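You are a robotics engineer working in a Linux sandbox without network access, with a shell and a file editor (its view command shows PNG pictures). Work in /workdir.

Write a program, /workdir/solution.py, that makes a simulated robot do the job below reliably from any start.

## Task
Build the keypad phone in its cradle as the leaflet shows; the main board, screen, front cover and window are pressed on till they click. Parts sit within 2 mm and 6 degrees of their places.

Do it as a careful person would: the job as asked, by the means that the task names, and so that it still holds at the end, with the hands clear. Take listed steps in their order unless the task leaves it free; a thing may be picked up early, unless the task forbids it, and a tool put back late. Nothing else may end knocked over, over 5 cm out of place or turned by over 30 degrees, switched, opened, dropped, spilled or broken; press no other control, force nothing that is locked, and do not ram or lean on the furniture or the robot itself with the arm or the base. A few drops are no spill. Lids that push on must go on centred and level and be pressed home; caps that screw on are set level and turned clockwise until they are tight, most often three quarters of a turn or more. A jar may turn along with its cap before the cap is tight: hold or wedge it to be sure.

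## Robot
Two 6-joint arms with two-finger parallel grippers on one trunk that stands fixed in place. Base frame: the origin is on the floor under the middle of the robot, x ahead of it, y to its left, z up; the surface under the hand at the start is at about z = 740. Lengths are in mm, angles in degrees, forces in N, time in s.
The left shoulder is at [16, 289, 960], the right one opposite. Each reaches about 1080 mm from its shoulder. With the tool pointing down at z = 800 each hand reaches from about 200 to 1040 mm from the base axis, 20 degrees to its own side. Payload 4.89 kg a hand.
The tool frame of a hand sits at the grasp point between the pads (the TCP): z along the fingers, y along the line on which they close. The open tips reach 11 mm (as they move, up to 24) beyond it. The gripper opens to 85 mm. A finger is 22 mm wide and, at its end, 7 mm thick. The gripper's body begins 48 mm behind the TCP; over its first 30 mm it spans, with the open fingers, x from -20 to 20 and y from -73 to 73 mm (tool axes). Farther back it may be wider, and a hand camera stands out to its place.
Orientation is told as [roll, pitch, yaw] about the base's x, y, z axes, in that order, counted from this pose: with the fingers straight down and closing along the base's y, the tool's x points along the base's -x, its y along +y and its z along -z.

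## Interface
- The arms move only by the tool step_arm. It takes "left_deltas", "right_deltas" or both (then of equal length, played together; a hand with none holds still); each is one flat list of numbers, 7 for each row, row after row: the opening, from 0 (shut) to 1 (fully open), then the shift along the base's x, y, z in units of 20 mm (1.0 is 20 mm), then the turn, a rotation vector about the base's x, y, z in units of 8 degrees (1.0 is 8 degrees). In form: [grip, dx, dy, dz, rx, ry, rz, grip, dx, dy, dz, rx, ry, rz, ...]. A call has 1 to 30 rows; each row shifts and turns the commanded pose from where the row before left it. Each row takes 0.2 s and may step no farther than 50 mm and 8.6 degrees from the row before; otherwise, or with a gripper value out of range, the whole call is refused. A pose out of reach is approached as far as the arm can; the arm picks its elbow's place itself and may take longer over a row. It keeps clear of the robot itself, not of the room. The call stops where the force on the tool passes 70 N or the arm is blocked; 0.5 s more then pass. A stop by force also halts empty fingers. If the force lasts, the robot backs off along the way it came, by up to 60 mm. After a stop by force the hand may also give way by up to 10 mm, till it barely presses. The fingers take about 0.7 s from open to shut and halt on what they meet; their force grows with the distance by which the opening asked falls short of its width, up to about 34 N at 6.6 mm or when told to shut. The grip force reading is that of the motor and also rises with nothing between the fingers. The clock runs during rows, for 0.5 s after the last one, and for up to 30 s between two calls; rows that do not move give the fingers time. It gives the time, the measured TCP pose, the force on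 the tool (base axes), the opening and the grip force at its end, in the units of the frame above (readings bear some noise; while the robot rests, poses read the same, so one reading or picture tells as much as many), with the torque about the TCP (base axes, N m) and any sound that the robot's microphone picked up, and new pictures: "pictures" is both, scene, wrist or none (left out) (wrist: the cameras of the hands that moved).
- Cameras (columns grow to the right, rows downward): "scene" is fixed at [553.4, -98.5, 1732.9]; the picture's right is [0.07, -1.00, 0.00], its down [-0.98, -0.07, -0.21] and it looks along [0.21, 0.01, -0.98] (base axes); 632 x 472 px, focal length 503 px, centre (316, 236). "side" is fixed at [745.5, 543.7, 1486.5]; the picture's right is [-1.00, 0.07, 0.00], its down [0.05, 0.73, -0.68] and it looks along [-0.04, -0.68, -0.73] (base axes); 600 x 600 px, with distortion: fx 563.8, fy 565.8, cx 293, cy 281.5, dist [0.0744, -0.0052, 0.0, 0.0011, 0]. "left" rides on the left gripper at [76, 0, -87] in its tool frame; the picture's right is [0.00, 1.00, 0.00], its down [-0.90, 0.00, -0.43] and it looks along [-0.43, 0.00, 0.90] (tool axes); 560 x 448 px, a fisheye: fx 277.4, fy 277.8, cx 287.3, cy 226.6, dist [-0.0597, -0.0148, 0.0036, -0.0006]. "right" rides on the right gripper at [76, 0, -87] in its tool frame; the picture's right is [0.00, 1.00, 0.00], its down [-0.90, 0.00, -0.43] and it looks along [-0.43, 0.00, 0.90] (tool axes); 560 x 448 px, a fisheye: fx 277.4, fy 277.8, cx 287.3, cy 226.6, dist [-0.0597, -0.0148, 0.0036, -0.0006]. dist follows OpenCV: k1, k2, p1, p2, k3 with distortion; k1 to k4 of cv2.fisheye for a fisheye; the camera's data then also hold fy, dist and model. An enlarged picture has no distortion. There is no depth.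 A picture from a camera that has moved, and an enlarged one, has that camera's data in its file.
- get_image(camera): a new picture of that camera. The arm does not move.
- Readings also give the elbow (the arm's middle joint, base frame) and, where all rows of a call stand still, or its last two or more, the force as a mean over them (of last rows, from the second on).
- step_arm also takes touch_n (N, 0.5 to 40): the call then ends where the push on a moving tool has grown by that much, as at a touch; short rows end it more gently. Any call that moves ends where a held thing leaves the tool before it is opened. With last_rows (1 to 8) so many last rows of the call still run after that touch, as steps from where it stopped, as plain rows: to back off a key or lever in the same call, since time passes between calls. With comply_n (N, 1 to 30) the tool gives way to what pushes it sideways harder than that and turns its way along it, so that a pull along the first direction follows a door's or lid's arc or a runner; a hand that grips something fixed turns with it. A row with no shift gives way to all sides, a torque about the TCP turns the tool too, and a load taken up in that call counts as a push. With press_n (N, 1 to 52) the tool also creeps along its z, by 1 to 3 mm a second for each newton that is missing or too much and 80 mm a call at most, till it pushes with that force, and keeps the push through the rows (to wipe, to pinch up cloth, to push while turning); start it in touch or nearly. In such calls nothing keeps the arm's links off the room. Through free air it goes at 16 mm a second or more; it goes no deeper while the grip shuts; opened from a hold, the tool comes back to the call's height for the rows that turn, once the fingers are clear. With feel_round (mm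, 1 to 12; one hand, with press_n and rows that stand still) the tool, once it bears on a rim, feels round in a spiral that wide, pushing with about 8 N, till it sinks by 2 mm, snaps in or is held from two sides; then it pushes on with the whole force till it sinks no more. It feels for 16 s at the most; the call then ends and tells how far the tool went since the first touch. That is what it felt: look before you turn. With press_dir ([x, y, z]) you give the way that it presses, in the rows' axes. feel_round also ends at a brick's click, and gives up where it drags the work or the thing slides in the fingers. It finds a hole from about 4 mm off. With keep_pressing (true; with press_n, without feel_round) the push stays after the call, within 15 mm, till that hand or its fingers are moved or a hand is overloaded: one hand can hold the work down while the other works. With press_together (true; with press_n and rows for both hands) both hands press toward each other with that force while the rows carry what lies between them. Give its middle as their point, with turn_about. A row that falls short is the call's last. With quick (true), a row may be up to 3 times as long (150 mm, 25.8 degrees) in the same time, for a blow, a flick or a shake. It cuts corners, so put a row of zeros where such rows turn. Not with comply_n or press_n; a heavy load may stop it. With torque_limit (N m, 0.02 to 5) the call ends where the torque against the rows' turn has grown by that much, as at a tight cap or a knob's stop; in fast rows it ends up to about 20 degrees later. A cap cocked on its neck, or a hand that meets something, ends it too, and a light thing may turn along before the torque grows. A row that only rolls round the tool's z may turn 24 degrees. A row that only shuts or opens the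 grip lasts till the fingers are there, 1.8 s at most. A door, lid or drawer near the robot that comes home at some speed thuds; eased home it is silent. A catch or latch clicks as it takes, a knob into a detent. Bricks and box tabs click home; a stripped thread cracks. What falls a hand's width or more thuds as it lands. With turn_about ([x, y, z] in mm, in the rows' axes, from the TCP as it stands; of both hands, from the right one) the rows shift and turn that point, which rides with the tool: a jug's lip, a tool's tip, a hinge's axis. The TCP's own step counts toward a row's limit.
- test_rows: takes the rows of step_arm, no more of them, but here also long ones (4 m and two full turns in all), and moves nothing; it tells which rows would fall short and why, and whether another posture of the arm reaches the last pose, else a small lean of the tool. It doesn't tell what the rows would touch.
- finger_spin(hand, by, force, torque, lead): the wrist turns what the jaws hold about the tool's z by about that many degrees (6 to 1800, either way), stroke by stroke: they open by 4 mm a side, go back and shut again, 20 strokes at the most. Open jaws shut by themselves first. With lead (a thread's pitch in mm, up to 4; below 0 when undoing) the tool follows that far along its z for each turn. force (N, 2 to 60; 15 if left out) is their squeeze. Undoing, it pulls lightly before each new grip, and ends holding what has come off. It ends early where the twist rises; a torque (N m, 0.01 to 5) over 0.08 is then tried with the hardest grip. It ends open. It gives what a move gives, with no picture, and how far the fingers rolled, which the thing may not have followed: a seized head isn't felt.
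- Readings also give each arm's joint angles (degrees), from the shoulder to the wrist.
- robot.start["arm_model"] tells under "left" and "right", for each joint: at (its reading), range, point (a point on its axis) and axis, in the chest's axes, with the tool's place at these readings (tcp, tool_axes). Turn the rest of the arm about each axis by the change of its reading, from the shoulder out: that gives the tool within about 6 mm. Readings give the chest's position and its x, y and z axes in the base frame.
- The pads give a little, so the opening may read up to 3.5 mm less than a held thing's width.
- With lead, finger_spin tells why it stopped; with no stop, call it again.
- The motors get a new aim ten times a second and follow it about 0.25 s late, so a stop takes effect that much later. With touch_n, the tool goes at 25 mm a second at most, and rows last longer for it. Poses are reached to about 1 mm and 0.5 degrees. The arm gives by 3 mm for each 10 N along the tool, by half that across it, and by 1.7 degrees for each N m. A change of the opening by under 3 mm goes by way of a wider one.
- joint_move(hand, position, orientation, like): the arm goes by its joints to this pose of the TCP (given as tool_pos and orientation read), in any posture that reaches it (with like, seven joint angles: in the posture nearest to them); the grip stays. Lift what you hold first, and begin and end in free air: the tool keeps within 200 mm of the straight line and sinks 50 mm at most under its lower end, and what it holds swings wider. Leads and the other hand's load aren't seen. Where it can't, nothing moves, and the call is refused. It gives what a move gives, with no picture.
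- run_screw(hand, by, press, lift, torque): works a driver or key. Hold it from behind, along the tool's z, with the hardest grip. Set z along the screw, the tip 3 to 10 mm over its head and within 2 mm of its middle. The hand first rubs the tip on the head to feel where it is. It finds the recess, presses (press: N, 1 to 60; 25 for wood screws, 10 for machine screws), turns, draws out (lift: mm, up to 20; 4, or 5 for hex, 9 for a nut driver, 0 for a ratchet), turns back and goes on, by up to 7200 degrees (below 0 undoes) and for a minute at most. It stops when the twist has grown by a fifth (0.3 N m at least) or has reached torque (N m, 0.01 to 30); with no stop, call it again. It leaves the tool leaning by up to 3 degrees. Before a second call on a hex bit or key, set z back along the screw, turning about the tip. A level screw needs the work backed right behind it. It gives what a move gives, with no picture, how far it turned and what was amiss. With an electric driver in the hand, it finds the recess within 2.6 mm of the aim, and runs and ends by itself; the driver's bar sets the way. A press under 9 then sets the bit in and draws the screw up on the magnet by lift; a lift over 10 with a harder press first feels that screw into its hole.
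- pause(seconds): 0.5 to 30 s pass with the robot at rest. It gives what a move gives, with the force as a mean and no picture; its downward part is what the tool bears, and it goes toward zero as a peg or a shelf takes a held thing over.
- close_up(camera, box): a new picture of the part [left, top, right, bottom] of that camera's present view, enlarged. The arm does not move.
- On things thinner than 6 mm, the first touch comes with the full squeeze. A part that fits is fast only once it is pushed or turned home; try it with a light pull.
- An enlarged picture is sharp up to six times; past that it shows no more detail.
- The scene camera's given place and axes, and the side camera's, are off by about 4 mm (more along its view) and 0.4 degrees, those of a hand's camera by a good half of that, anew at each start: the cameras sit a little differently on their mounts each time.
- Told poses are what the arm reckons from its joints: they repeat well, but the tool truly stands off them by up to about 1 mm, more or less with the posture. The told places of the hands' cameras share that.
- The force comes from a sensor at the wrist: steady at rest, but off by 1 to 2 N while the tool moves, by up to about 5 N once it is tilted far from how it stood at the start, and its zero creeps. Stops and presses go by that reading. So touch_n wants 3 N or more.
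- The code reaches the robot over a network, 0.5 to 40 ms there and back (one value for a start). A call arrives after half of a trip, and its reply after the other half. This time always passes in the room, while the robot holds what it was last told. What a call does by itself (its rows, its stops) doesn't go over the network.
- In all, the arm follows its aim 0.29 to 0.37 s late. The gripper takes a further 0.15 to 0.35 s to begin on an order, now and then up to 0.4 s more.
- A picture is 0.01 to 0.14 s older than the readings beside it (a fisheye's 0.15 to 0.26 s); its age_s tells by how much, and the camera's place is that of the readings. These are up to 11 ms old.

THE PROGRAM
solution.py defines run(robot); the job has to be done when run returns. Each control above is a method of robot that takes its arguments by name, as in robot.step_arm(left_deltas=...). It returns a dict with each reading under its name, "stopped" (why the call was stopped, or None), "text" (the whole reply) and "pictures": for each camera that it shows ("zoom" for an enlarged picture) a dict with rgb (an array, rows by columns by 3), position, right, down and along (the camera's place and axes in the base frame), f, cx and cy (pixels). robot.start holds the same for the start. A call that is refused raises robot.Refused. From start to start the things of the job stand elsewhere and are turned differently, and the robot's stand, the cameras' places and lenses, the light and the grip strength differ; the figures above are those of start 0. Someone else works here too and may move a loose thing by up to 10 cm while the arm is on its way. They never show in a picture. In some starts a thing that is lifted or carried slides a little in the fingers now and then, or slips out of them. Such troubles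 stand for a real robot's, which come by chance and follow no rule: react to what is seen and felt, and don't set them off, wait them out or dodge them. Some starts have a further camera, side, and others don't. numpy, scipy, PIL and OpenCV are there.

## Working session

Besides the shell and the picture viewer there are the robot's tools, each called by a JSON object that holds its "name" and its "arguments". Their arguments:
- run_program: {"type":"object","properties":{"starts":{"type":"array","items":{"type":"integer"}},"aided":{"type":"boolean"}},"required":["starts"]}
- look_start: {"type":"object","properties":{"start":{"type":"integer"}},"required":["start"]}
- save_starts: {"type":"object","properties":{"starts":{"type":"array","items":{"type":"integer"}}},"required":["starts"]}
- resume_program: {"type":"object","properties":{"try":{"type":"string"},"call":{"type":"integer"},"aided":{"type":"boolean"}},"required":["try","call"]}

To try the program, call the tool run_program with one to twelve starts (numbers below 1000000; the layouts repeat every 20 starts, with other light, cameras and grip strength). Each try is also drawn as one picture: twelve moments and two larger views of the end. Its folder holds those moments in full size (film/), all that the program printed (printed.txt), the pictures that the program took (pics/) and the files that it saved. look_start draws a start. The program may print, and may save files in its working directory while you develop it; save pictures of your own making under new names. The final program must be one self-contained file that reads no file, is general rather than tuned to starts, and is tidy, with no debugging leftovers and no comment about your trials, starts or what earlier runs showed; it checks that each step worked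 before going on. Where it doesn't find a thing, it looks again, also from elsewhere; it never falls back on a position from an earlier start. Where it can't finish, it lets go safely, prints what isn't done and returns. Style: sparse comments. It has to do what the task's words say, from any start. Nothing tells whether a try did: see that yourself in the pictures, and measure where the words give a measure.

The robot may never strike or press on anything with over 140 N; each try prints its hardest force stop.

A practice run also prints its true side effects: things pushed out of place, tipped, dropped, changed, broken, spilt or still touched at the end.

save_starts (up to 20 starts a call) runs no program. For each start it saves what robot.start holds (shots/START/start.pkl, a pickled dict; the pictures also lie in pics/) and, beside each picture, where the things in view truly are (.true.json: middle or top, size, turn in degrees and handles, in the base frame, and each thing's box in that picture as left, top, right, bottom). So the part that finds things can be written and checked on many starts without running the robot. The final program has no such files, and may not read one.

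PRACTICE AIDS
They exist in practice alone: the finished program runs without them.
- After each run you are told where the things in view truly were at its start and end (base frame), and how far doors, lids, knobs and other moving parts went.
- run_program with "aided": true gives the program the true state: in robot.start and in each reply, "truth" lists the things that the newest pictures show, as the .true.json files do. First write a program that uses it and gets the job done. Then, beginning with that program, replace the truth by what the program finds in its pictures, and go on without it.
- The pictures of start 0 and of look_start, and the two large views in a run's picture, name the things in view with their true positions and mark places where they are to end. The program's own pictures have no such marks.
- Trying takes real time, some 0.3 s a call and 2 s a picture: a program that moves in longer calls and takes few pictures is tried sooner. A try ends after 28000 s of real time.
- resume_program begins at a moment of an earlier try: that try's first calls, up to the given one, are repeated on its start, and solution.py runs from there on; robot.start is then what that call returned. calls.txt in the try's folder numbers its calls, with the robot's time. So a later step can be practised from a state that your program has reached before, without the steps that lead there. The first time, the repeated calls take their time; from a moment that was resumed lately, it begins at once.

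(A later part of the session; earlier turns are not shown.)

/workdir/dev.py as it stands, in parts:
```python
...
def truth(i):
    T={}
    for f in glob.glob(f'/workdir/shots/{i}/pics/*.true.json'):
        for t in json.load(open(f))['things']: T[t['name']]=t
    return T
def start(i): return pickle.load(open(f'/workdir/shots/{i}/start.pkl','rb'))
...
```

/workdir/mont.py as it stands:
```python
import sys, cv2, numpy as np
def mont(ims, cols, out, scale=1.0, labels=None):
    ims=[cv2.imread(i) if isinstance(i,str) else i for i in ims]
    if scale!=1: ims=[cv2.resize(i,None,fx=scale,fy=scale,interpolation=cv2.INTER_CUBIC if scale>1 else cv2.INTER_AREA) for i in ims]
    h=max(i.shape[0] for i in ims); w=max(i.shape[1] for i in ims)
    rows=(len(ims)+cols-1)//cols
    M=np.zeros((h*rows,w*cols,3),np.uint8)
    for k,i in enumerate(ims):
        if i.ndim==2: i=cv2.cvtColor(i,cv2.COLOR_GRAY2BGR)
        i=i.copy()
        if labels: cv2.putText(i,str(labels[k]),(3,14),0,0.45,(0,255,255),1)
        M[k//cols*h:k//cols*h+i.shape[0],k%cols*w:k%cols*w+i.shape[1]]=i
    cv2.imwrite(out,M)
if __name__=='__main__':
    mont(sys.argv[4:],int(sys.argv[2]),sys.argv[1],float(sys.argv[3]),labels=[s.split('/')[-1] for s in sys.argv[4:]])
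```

```bash
cd /workdir; tail -4 runs/024_start0/log.txt | cut -c1-250; grep -v -e '^      #' -e '  seen' -e '\[picture' -e 'phone:' -e correction -e locate runs/024_start9/log.txt | cut -c1-130
```

```text
      #19 r t=61.1 n=13 at [ 430.3 -470.4  980.3    0.     0.    -0.1] err [ 0.2 -0.   0.3  0.   0.  -0.1] F [ 0.5 -0.4  0.1] o=85.0 w=85.1 g=0.1   
      #20 l t=65.7 n=23 at [ 770.5 -107.9  978.9  -87.1   -0.1    0.2] err [-11.7  19.3 172.9   2.9  -0.1   0.2] F [ 0.2  0.  -0.2] o=60.0 w=60.4 g=0.0   
      #21 l t=66.9 n=3 at [ 770.3 -107.7  979.   -87.    -0.1    0.1] err [-11.9  19.5 173.    3.   -0.1   0.1] F [ 0.  -0.3  0. ] o=60.0 w=60.4 g=0.0   
      #22 l t=71.5 n=19 at [429.7 469.8 980.6  -0.3   0.2   0.1] err [-0.4 -0.6  0.6 -0.3  0.2  0.1] F [ 0.2 -0.3 -0.4] o=85.0 w=85.1 g=0.0   
CAL left mount [ 1.95 -2.82  0.85  0.   -0.26  0.26] pose [739.9    9.   752.22 -90.    -0.     0.  ] median 0.073
CAL right mount [ 0.62 -0.01  0.29  0.   -0.13 -0.13] pose [740.02  10.02 751.92 -90.09  -0.     0.  ] median 0.059
PART back shell
  felt 0.14 pose [ 650.02    2.42  740.42 -102.12   -0.     -0.  ] 0.95
  open fingers 0.96 [ -0.27   0.33 -22.18 179.96  -0.3   -0.  ] 
  in hand 0.96 [ 0.04 -0.18  0.02 -0.03  0.32  0.33] w 49.9 8.1
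  DOWN back shell False [ 0.17 -0.01  0.52 -0.14 -0.12 -0.03] F [ 0.  -0.5 -0.3]
  TAP back shell 0.1
  INSPECT back shell 0.91 0.96 [ 0.07 -0.42 -0.04]
PART battery
  felt 0.22 pose [744.34 270.37 751.32 -73.13   0.    -0.  ] 0.87
  open fingers 0.91 [  0.3   -0.18 -25.09 179.9   -0.    -0.1 ] 
  in hand 0.87 [-0.08 -0.05  0.   -0.06 -0.06  0.32] w 34.0 8.1
  DOWN battery False [ 0.22  0.24  2.6  -0.01 -0.14  0.08] F [-0.3 -0.4  0.4]
  TAP battery 0.2
  INSPECT battery 0.95 0.92 [-0.86  0.07  0.01]
PART vibration motor
  seek vibration motor 0.97 [689.46 253.76 748.74 -73.27   0.     0.  ]
  felt -0.79 pose [687.27 253.04 751.36 -73.21  -0.     0.  ] 1.0
  open fingers 1.0 [  0.01  -0.01 -25.55  -0.06   0.     0.1 ] 
  in hand 0.97 [ 0.24  0.11  0.   -0.04  0.02 -0.  ] w 6.8 19.8
  DOWN vibration motor False [-0.25 -0.17  2.64 -0.1   0.03  0.19] F [ 0.1 -0.3  0.1]
  TAP vibration motor 0.34
  INSPECT vibration motor 1.0 0.51 [0.26 0.1  0.59]
PART loudspeaker
  seek loudspeaker 0.94 [677.54 290.24 750.25 -73.61   0.     0.  ]
  felt 0.45 pose [676.57 289.52 751.52 -74.11  -0.     0.  ] 1.0
  open fingers 1.0 [  0.06  -0.47 -23.78  -0.11  -0.1   -0.1 ] 
  in hand 0.79 [ 0.7  -0.24  0.   -0.   -0.01  0.05] w 18.0 6.3
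  DOWN loudspeaker False [ 0.26  0.02  4.8  -0.16 -0.11 -0.16] F [0.1 0.1 0.1]
  TAP loudspeaker 0.3
  INSPECT loudspeaker 0.81 0.53 [-0.46 -0.06 -0.  ]
PART torch lamp
  seek torch lamp 0.95 [630.14 276.06 747.17 -73.32   0.     0.  ]
  felt 1.06 pose [628.48 275.13 751.42 -72.91  -0.     0.  ] 0.96
  open fingers 0.92 [  0.08  -0.03 -25.89 -90.27  -0.    -0.1 ] 
  in hand 0.96 [ 0.46  0.04 -0.    0.    0.03 -0.  ] w 6.0 8.2
  DOWN torch lamp False [ 0.18 -0.12  3.    0.06 -0.2   0.07] F [0.3 0.1 0.4]
  TAP torch lamp 0.5
  INSPECT torch lamp 1.0 0.93 [0.03 0.19 0.16]
PART camera
  seek camera 0.86 [700.56 214.83 749.68 -72.98   0.     0.  ]
  felt 2.64 pose [698.66 214.49 751.12 -73.52   0.     0.  ] 0.7
  open fingers 0.86 [  1.29   0.26 -26.29   0.4    0.1   -0.1 ] 
  in hand 0.9 [ 0.19  0.12 -0.   -0.02  0.01 -0.01] w 11.2 8.6
  DOWN camera False [ 0.1   0.16  3.6  -0.24  0.01  0.09] F [0.2 0.1 0. ]
  TAP camera -0.0
  INSPECT camera 1.0 0.89 [-0.09  0.25  0.8 ]
PART main board
  felt -0.32 pose [579.25 220.3  751.02 -73.15   0.     0.  ] 0.96
  open fingers 0.93 [ -0.13  -0.51 -19.89  -0.02   0.     0.2 ] 
  in hand 0.71 [ 0.12  0.05  0.01 -0.18  0.66  0.87] w 44.9 8.6
  DOWN main board False [ 0.1   0.14  1.31 -0.17 -0.15  0.17] F [ 0.2 -0.3  0.5]
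  HEARD snap 232
  before press 0.1 True
  INSPECT main board 0.88 0.56 [ 0.05 -0.15 -0.14]
PART screen
  felt 1.06 pose [ 805.   -178.16  751.12  -91.55    0.      0.  ] 0.72
  open fingers 0.83 [ -0.17   0.1  -22.98  -0.04   0.     0.  ] 
  in hand 0.94 [ 0.04  0.01 -0.   -0.22  0.46  0.77] w 36.0 8.6
  DOWN screen False [-0.05  0.1   2.2  -0.03 -0.04  0.17] F [0.2 0.4 1.8]
  HEARD snap 260
  before press 0.6 True
  INSPECT screen 0.98 0.94 [ 0.09 -0.01 -0.23]
PART microphone
  seek microphone 0.9 [653.09 199.71 747.64 -73.02   0.     0.  ]
  felt 2.19 pose [650.75 200.47 751.42 -73.29   0.    -0.  ] 0.98
  open fingers 0.98 [ -0.74   0.19 -23.98 179.76  -0.2    0.2 ] 
  in hand 0.67 [ 1.39  0.3   0.    0.06  0.   -0.03] w 12.4 8.0
  DOWN microphone False [ 0.16  0.19  2.7   0.2  -0.    0.33] F [-0.3 -0.3  0.2]
  TAP microphone 0.4
  INSPECT microphone 0.95 0.94 [-0.11  0.07  0.25]
PART earpiece
  seek earpiece 0.95 [640.51 238.89 749.41 -73.64  -0.    -0.  ]
  felt 0.16 pose [639.34 238.53 751.67 -73.14  -0.    -0.  ] 1.0
  open fingers 0.94 [ -7.5    0.01 -23.75   0.12  -0.1   -0.  ] 
  in hand 0.95 [ 0.64  0.07 -0.    0.1  -0.   -0.02] w 13.9 8.9
  DOWN earpiece False [ 0.2   0.12  3.61 -0.11 -0.2  -0.03] F [0.4 0.  0.1]
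  TAP earpiece 0.75
  INSPECT earpiece 0.77 0.38 [ 0.56 -0.04 -0.39]
PART call keypad
  felt -0.48 pose [ 803.06 -247.76  751.16  -91.65    0.     -0.  ] 0.99
  open fingers 0.88 [  -3.4    -0.26  -21.95 -179.82    0.1     0.1 ] 
  in hand 0.87 [ 0.22 -0.14  0.   -0.28 -0.57  0.82] w 40.0 8.5
  DOWN call keypad False [-0.27 -0.03  2.97 -0.01  0.07  0.18] F [0.9 0.  1.8]
  TAP call keypad 0.64
  INSPECT call keypad 0.79 0.83 [ 0.54 -0.15 -0.22]
PART number keypad
  felt -0.68 pose [ 730.4  -168.11  751.37  -91.65    0.      0.  ] 0.99
  open fingers 0.95 [   0.8     0.04  -21.74 -179.9     0.      0.2 ] 
  in hand 0.92 [ 0.32 -0.05  0.    0.27 -1.18 -1.25] w 40.0 8.2
  DOWN number keypad False [-0.16  0.17  2.74  0.09  0.09  0.05] F [0.8 0.4 1.8]
  TAP number keypad 0.55
  INSPECT number keypad 0.68 0.77 [0.38 0.15 0.29]
PART front cover
  felt -0.22 pose [ 647.54 -201.39  743.71  -91.66    0.      0.  ] 1.0
  open fingers 0.94 [ -0.45   0.28 -24.08 179.89  -0.1   -0.2 ] 
  in hand 0.82 [-0.09 -0.06 -0.   -0.01  0.52 -0.08] w 49.9 8.9
  DOWN front cover False [ 0.38  0.18  1.    0.15 -0.23 -0.22] F [0.5 0.2 1.8]
  before press 1.1 False
  HEARD snap 384
  press 4 -0.1 [1.3 0.  2.5] True
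  INSPECT front cover 0.99 0.97 [ 0.57 -0.56 -0.5 ]
PART window
  felt 0.84 pose [ 728.34 -236.38  750.82  -91.69   -0.      0.  ] 0.79
  open fingers 1.0 [  0.65  -0.29 -20.58  -0.01  -0.2    0.1 ] 
  in hand 1.0 [ 0.52  0.04  0.   -0.23 -1.16  0.72] w 40.0 9.0
  DOWN window False [ 0.22  0.48  3.08 -0.04  0.13  0.11] F [2.3 0.  2.1]
  HEARD snap 406
  before press 0.3 True
  INSPECT window 0.6 0.48 [0.08 0.13 0.77]
```

View /workdir/runs/024_start9/film.png

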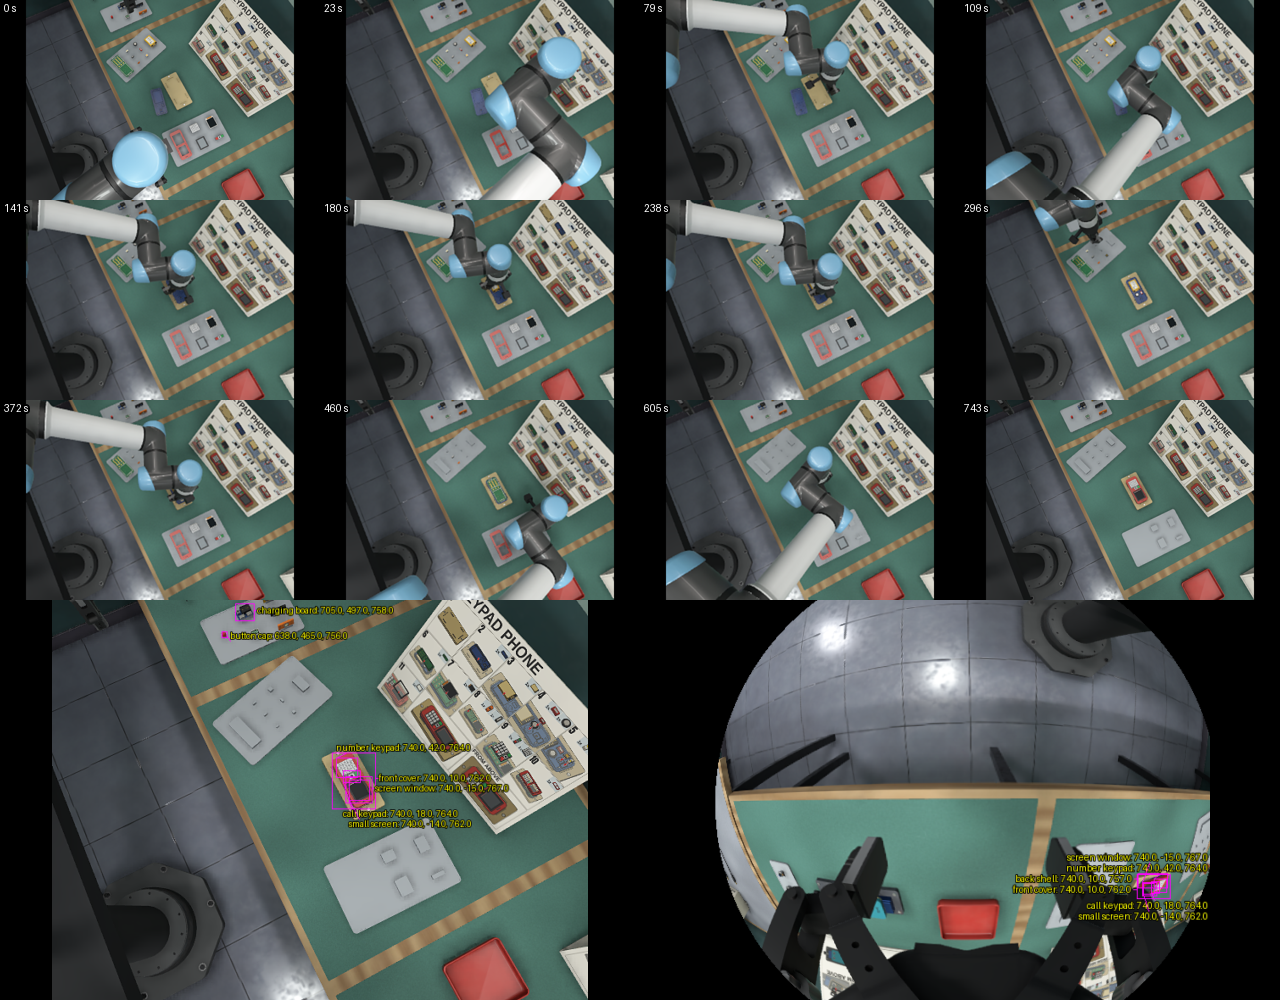

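```bash
cd /workdir && for r in 022 023; do echo == $r; awk '/PART main board/{c++} c==1' runs/$r*/log.txt | grep -v picture | sed -n '6,32p' | cut -c1-210; done
```

```text
== 022
      #220 l t=398.8 n=4 at [549.8 248.1 783.6  83.1   0.   -0.1] err [-0.4 -0.1 -0.3  0.1  0.  -0.1] F [-0.2 -0.1 -0.4] o=0.0 w=0.0 g=25.0   
  felt -1.06 pose [552.34 266.53 750.71 -97.09  -0.     0.  ] 0.88
      #221 l t=400.6 n=6 at [552.2 266.7 777.2  83.1   0.   -0.1] err [-0.1  0.2 -0.1  0.1  0.  -0.1] F [-0.3 -0.4  0.6] o=54.0 w=55.1 g=0.0   
      #222 l t=402.2 n=5 at [552.3 266.5 770.6  83.1   0.   -0.1] err [-0.  -0.   0.2  0.1  0.  -0.1] F [0.1 0.4 0. ] o=54.0 w=55.1 g=0.1 {'touch_n': 3.0}  
      #223 l t=404.2 n=7 at [552.3 266.5 770.4  83.1   0.   -0.1] err [-0.  -0.   0.   0.2  0.  -0.1] F [0. 0. 0.] o=54.0 w=55.1 g=0.0   
  open fingers 0.82 [  0.04  -0.   -19.69 179.81] [  0.45   0.07 -19.69 179.87]
      #225 l t=405.8 n=3 at [552.4 266.5 770.4  82.6   0.   -0.1] err [ 0.1 -0.   0.  -0.3  0.  -0.1] F [ 0.2  0.2 -0.2] o=41.5 w=45.1 g=9.4   
  in hand 0.81 [-0.09  0.07  0.01  0.26 -0.62 -0.8 ] w 45.1 9.4
      #227 l t=407.5 n=5 at [552.4 266.5 782.2  82.6   0.   -0.1] err [ 0.1 -0.  -0.2 -0.3  0.  -0.1] F [-0.4  0.3 -0.6] o=41.5 w=45.1 g=8.5   
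      #228 l t=408.7 n=11 at [573.6 226.6 806.5  84.    0.   -0.3] err [-117.4  218.    19.9   -6.3    0.    -0.3] F [ 0.   0.7 -0.7] o=41.5 w=41.6 g=0.0  stopped in row 4 (left hand): the held thing left the t
      #229 l t=412.9 n=18 at [430.7 469.8 979.7   0.2  -0.2   0.5] err [ 0.6 -0.5 -0.3  0.2 -0.2  0.5] F [ 0.  -0.4 -0.5] o=85.0 w=85.3 g=0.0   
== 023
      #201 l t=372.8 n=4 at [550.  248.  783.8  83.1  -0.1   0. ] err [-0.2 -0.3  0.1 -0.  -0.1 -0. ] F [ 0.2  0.3 -0.5] o=0.0 w=0.0 g=18.3   
  felt -0.23 pose [552.43 266.32 750.51 -96.94  -0.     0.  ] 0.94
      #202 l t=374.6 n=6 at [552.6 265.8 777.2  83.1  -0.1   0. ] err [ 0.2 -0.5  0.1 -0.  -0.1 -0. ] F [-0.4  0.  -0.2] o=54.0 w=54.8 g=0.1   
      #203 l t=376.2 n=5 at [552.5 266.  770.6  83.1  -0.1   0. ] err [ 0.1 -0.2  0.4 -0.  -0.1 -0. ] F [ 0.1  0.7 -0.3] o=54.0 w=54.8 g=0.1 {'touch_n': 3.0}  
      #204 l t=378.2 n=7 at [552.8 266.8 770.9  83.1  -0.1   0. ] err [ 0.4  0.5  0.7 -0.  -0.1 -0. ] F [0.  0.  0.1] o=54.0 w=54.8 g=0.1   
      #205 l t=380.2 n=7 at [552.6 266.1 770.5  83.1  -0.1   0. ] err [ 0.1 -0.2  0.3 -0.  -0.1 -0. ] F [ 0.   0.2 -0.6] o=54.0 w=54.8 g=0.1   
      #206 l t=382.1 n=7 at [552.7 266.1 770.2  83.1  -0.1   0. ] err [ 0.3 -0.3  0.1 -0.  -0.1 -0. ] F [-0.2 -0.2  0.2] o=54.0 w=54.8 g=0.1   
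  open fingers 0.94 [ -0.02   0.36 -19.69 179.98  -0.1    0.  ] 
      #208 l t=383.8 n=3 at [552.7 266.1 770.2  83.1  -0.1   0. ] err [ 0.3 -0.2  0.1 -0.  -0.1 -0. ] F [ 0.  -0.1  0.2] o=41.5 w=44.8 g=7.3   
      #209 l t=385.4 n=5 at [552.6 266.1 782.2  83.1  -0.1   0. ] err [ 0.2 -0.2  0.1 -0.  -0.1 -0. ] F [ 0.   0.  -0.8] o=41.5 w=44.8 g=7.6   
      #210 l t=388.1 n=11 at [690.1  10.  786.2  90.1   0.1   0. ] err [-0.   0.4 -0.2 -0.   0.1 -0. ] F [ 0.1 -0.1 -0.1] o=41.5 w=44.8 g=7.7   
  in hand 0.83 [ 0.36 -0.11  0.01 -0.15 -0.45 -1.83] w 44.8 7.7
  phone: cradle 1.0 [-0.4   0.05 -0.   -0.02]
  phone: back shell 0.77 [-0.12  0.04  0.    0.04]
  correction [-0.1  -0.62  0.19  0.19  0.34  1.83]
      #213 l t=390.3 n=7 at [690.5  10.1 786.2  90.5   0.5   1.9] err [-0.2  0.2 -0.2  0.2  0.   0.1] F [ 0.1  0.3 -0.5] o=41.5 w=44.8 g=8.1   
      #214 l t=392.3 n=7 at [690.5  10.  786.   90.2   0.5   1.9] err [-0.2  0.1 -0.4 -0.1  0.   0.1] F [ 0.1  0.  -0.2] o=41.5 w=44.8 g=7.2   
      #215 l t=394.6 n=7 at [690.5  10.  786.2  90.2   0.5   1.9] err [-0.2  0.1 -0.2 -0.1  0.   0.1] F [ 0.1 -0.1 -0.2] o=41.5 w=42.1 g=0.0  stopped in row 7 (left hand): the held thing left the tool; the comm
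TROUBLE the left arm did not get there (stopped in row 7 (left hand): the held thing left the tool; the commanded pose is now the measured one)
      #216 l t=398.8 n=18 at [649.6  10.  897.9   0.   -0.1  -0.1] err [-0.4 -0.2 -0.1 -0.  -0.1 -0.1] F [ 0.1  0.  -0.1] o=85.0 w=85.3 g=0.2   
  seek main board 0.91 [690.47   9.47 760.42 -89.88   0.     0.  ]
```

```bash
cd /workdir && cat dev.py | head -30; python3 - <<'E'
import numpy as np, json, glob, pickle
from dev import *
def spare(p,sh):
    span=100+np.sqrt(817.**2-(806-718)**2); return np.hypot(span,127)-np.linalg.norm(np.array(p[:2])-sh)
for i in (19,0,12,17):
    T=truth(i); s=start(i)
    sh=[np.array(s['arm_model'][n]['point'][0][:2])+s['chest position'][:2] for n in ('left','right')]
    print(i,sh)
    for k,v in (T.items() if isinstance(T,dict) else [(t['name'],t) for t in T]):
        p=v.get('middle') or v.get('top')
        if i==19 or k in('small screen','call keypad'): print('  ',k,p,round(spare(p,sh[0])),round(spare(p,sh[1])))
E
```

```text
import json, glob, numpy as np, pickle, cv2
from mont import mont
def truth(i):
    T={}
    for f in glob.glob(f'/workdir/shots/{i}/pics/*.true.json'):
        for t in json.load(open(f))['things']: T[t['name']]=t
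    return T
def start(i): return pickle.load(open(f'/workdir/shots/{i}/start.pkl','rb'))
def proj(c,P):
    v=(np.asarray(P,float)-c['position'])@np.array([c['right'],c['down'],c['along']]).T
    x,y,z=v[...,0],v[...,1],v[...,2]; m=c.get('model'); fy=c.get('fy',c['f'])
    if m=='fisheye':
        r=np.hypot(x,y)+1e-9; th=np.arctan2(r,z); k=c['dist']; td=th*(1+k[0]*th**2+k[1]*th**4+k[2]*th**6+k[3]*th**8); a,b=td*x/r,td*y/r
    else:
        a,b=x/z,y/z
        if m:
            k=c['dist']; r2=a*a+b*b; s=1+k[0]*r2+k[1]*r2*r2+k[4]*r2**3
            a,b=a*s+2*k[2]*a*b+k[3]*(r2+2*a*a),b*s+k[2]*(r2+2*b*b)+2*k[3]*a*b
    return np.stack([c['cx']+c['f']*a,c['cy']+fy*b],-1)
def ortho(c,x0,x1,y0,y1,z,res):
    X,Y=np.meshgrid(np.arange(x1,x0,-res),np.arange(y1,y0,-res),indexing='ij')
    U=proj(c,np.stack([X,Y,np.full_like(X,z,dtype=float)],-1)).astype(np.float32)
    return cv2.remap(c['rgb'],U[...,0],U[...,1],cv2.INTER_LINEAR)
19 [array([ 59.8, 420. ]), array([  59.8, -420. ])]Traceback (most recent call last):
  File "<stdin>", line 11, in <module>
  File "<stdin>", line 4, in spare
TypeError: 'NoneType' object is not subscriptable
```

```bash
cd /workdir && python3 - <<'E'
import numpy as np
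from dev import *
def spare(p,sh):
    span=100+np.sqrt(817.**2-(806-718)**2); return np.hypot(span,127)-np.linalg.norm(np.array(p[:2])-sh)
T=truth(19); print(list(T.values())[0])
sh=[np.array([59.8,420]),np.array([59.8,-420])]
for k,v in T.items():
    p=[x for kk,x in v.items() if isinstance(x,list) and len(x)==3][0]
    print('  ',k,p,round(spare(p,sh[0])),round(spare(p,sh[1])))
E
```

```text
{'name': 'back shell', 'centre': [725.0, 157.0, 745.0], 'size': [118.0, 50.0, 11.0], 'yaw': 174.0, 'tilt': 0, 'foot_top_z': [740.0, 751.0], 'box': [158, 181, 197, 261]}
   back shell [725.0, 157.0, 745.0] 206 40
   slim battery [860.0, 304.0, 754.0] 112 -158
   round loudspeaker [805.0, 348.0, 754.0] 172 -149
   vibration motor [800.0, 311.0, 754.0] 173 -119
   square camera [795.0, 271.0, 754.0] 171 -88
   torch lamp [755.0, 355.0, 754.0] 223 -120
   earpiece [750.0, 317.0, 753.0] 223 -89
   microphone [746.0, 277.0, 753.0] 220 -57
   number keypad [802.0, -46.0, 754.0] 45 90
   call keypad [833.0, -150.0, 754.0] -40 102
   main board [688.0, 324.0, 752.0] 286 -53
   small screen [865.0, -87.0, 753.0] -30 50
   front cover [713.0, -40.0, 749.0] 122 165
   screen window [771.0, -106.0, 752.0] 36 144
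   small parts board [772.0, 314.0, 745.0] 201 -102
   button cap [738.0, 565.0, 756.0] 228 -275
```

```bash
cd /workdir && ls shots/19/pics | head -20
```

```text
000_left.json
000_left.png
000_left.true.json
000_right.json
000_right.png
000_right.true.json
000_scene.json
000_scene.png
000_scene.true.json
000_side.json
000_side.png
000_side.true.json
```

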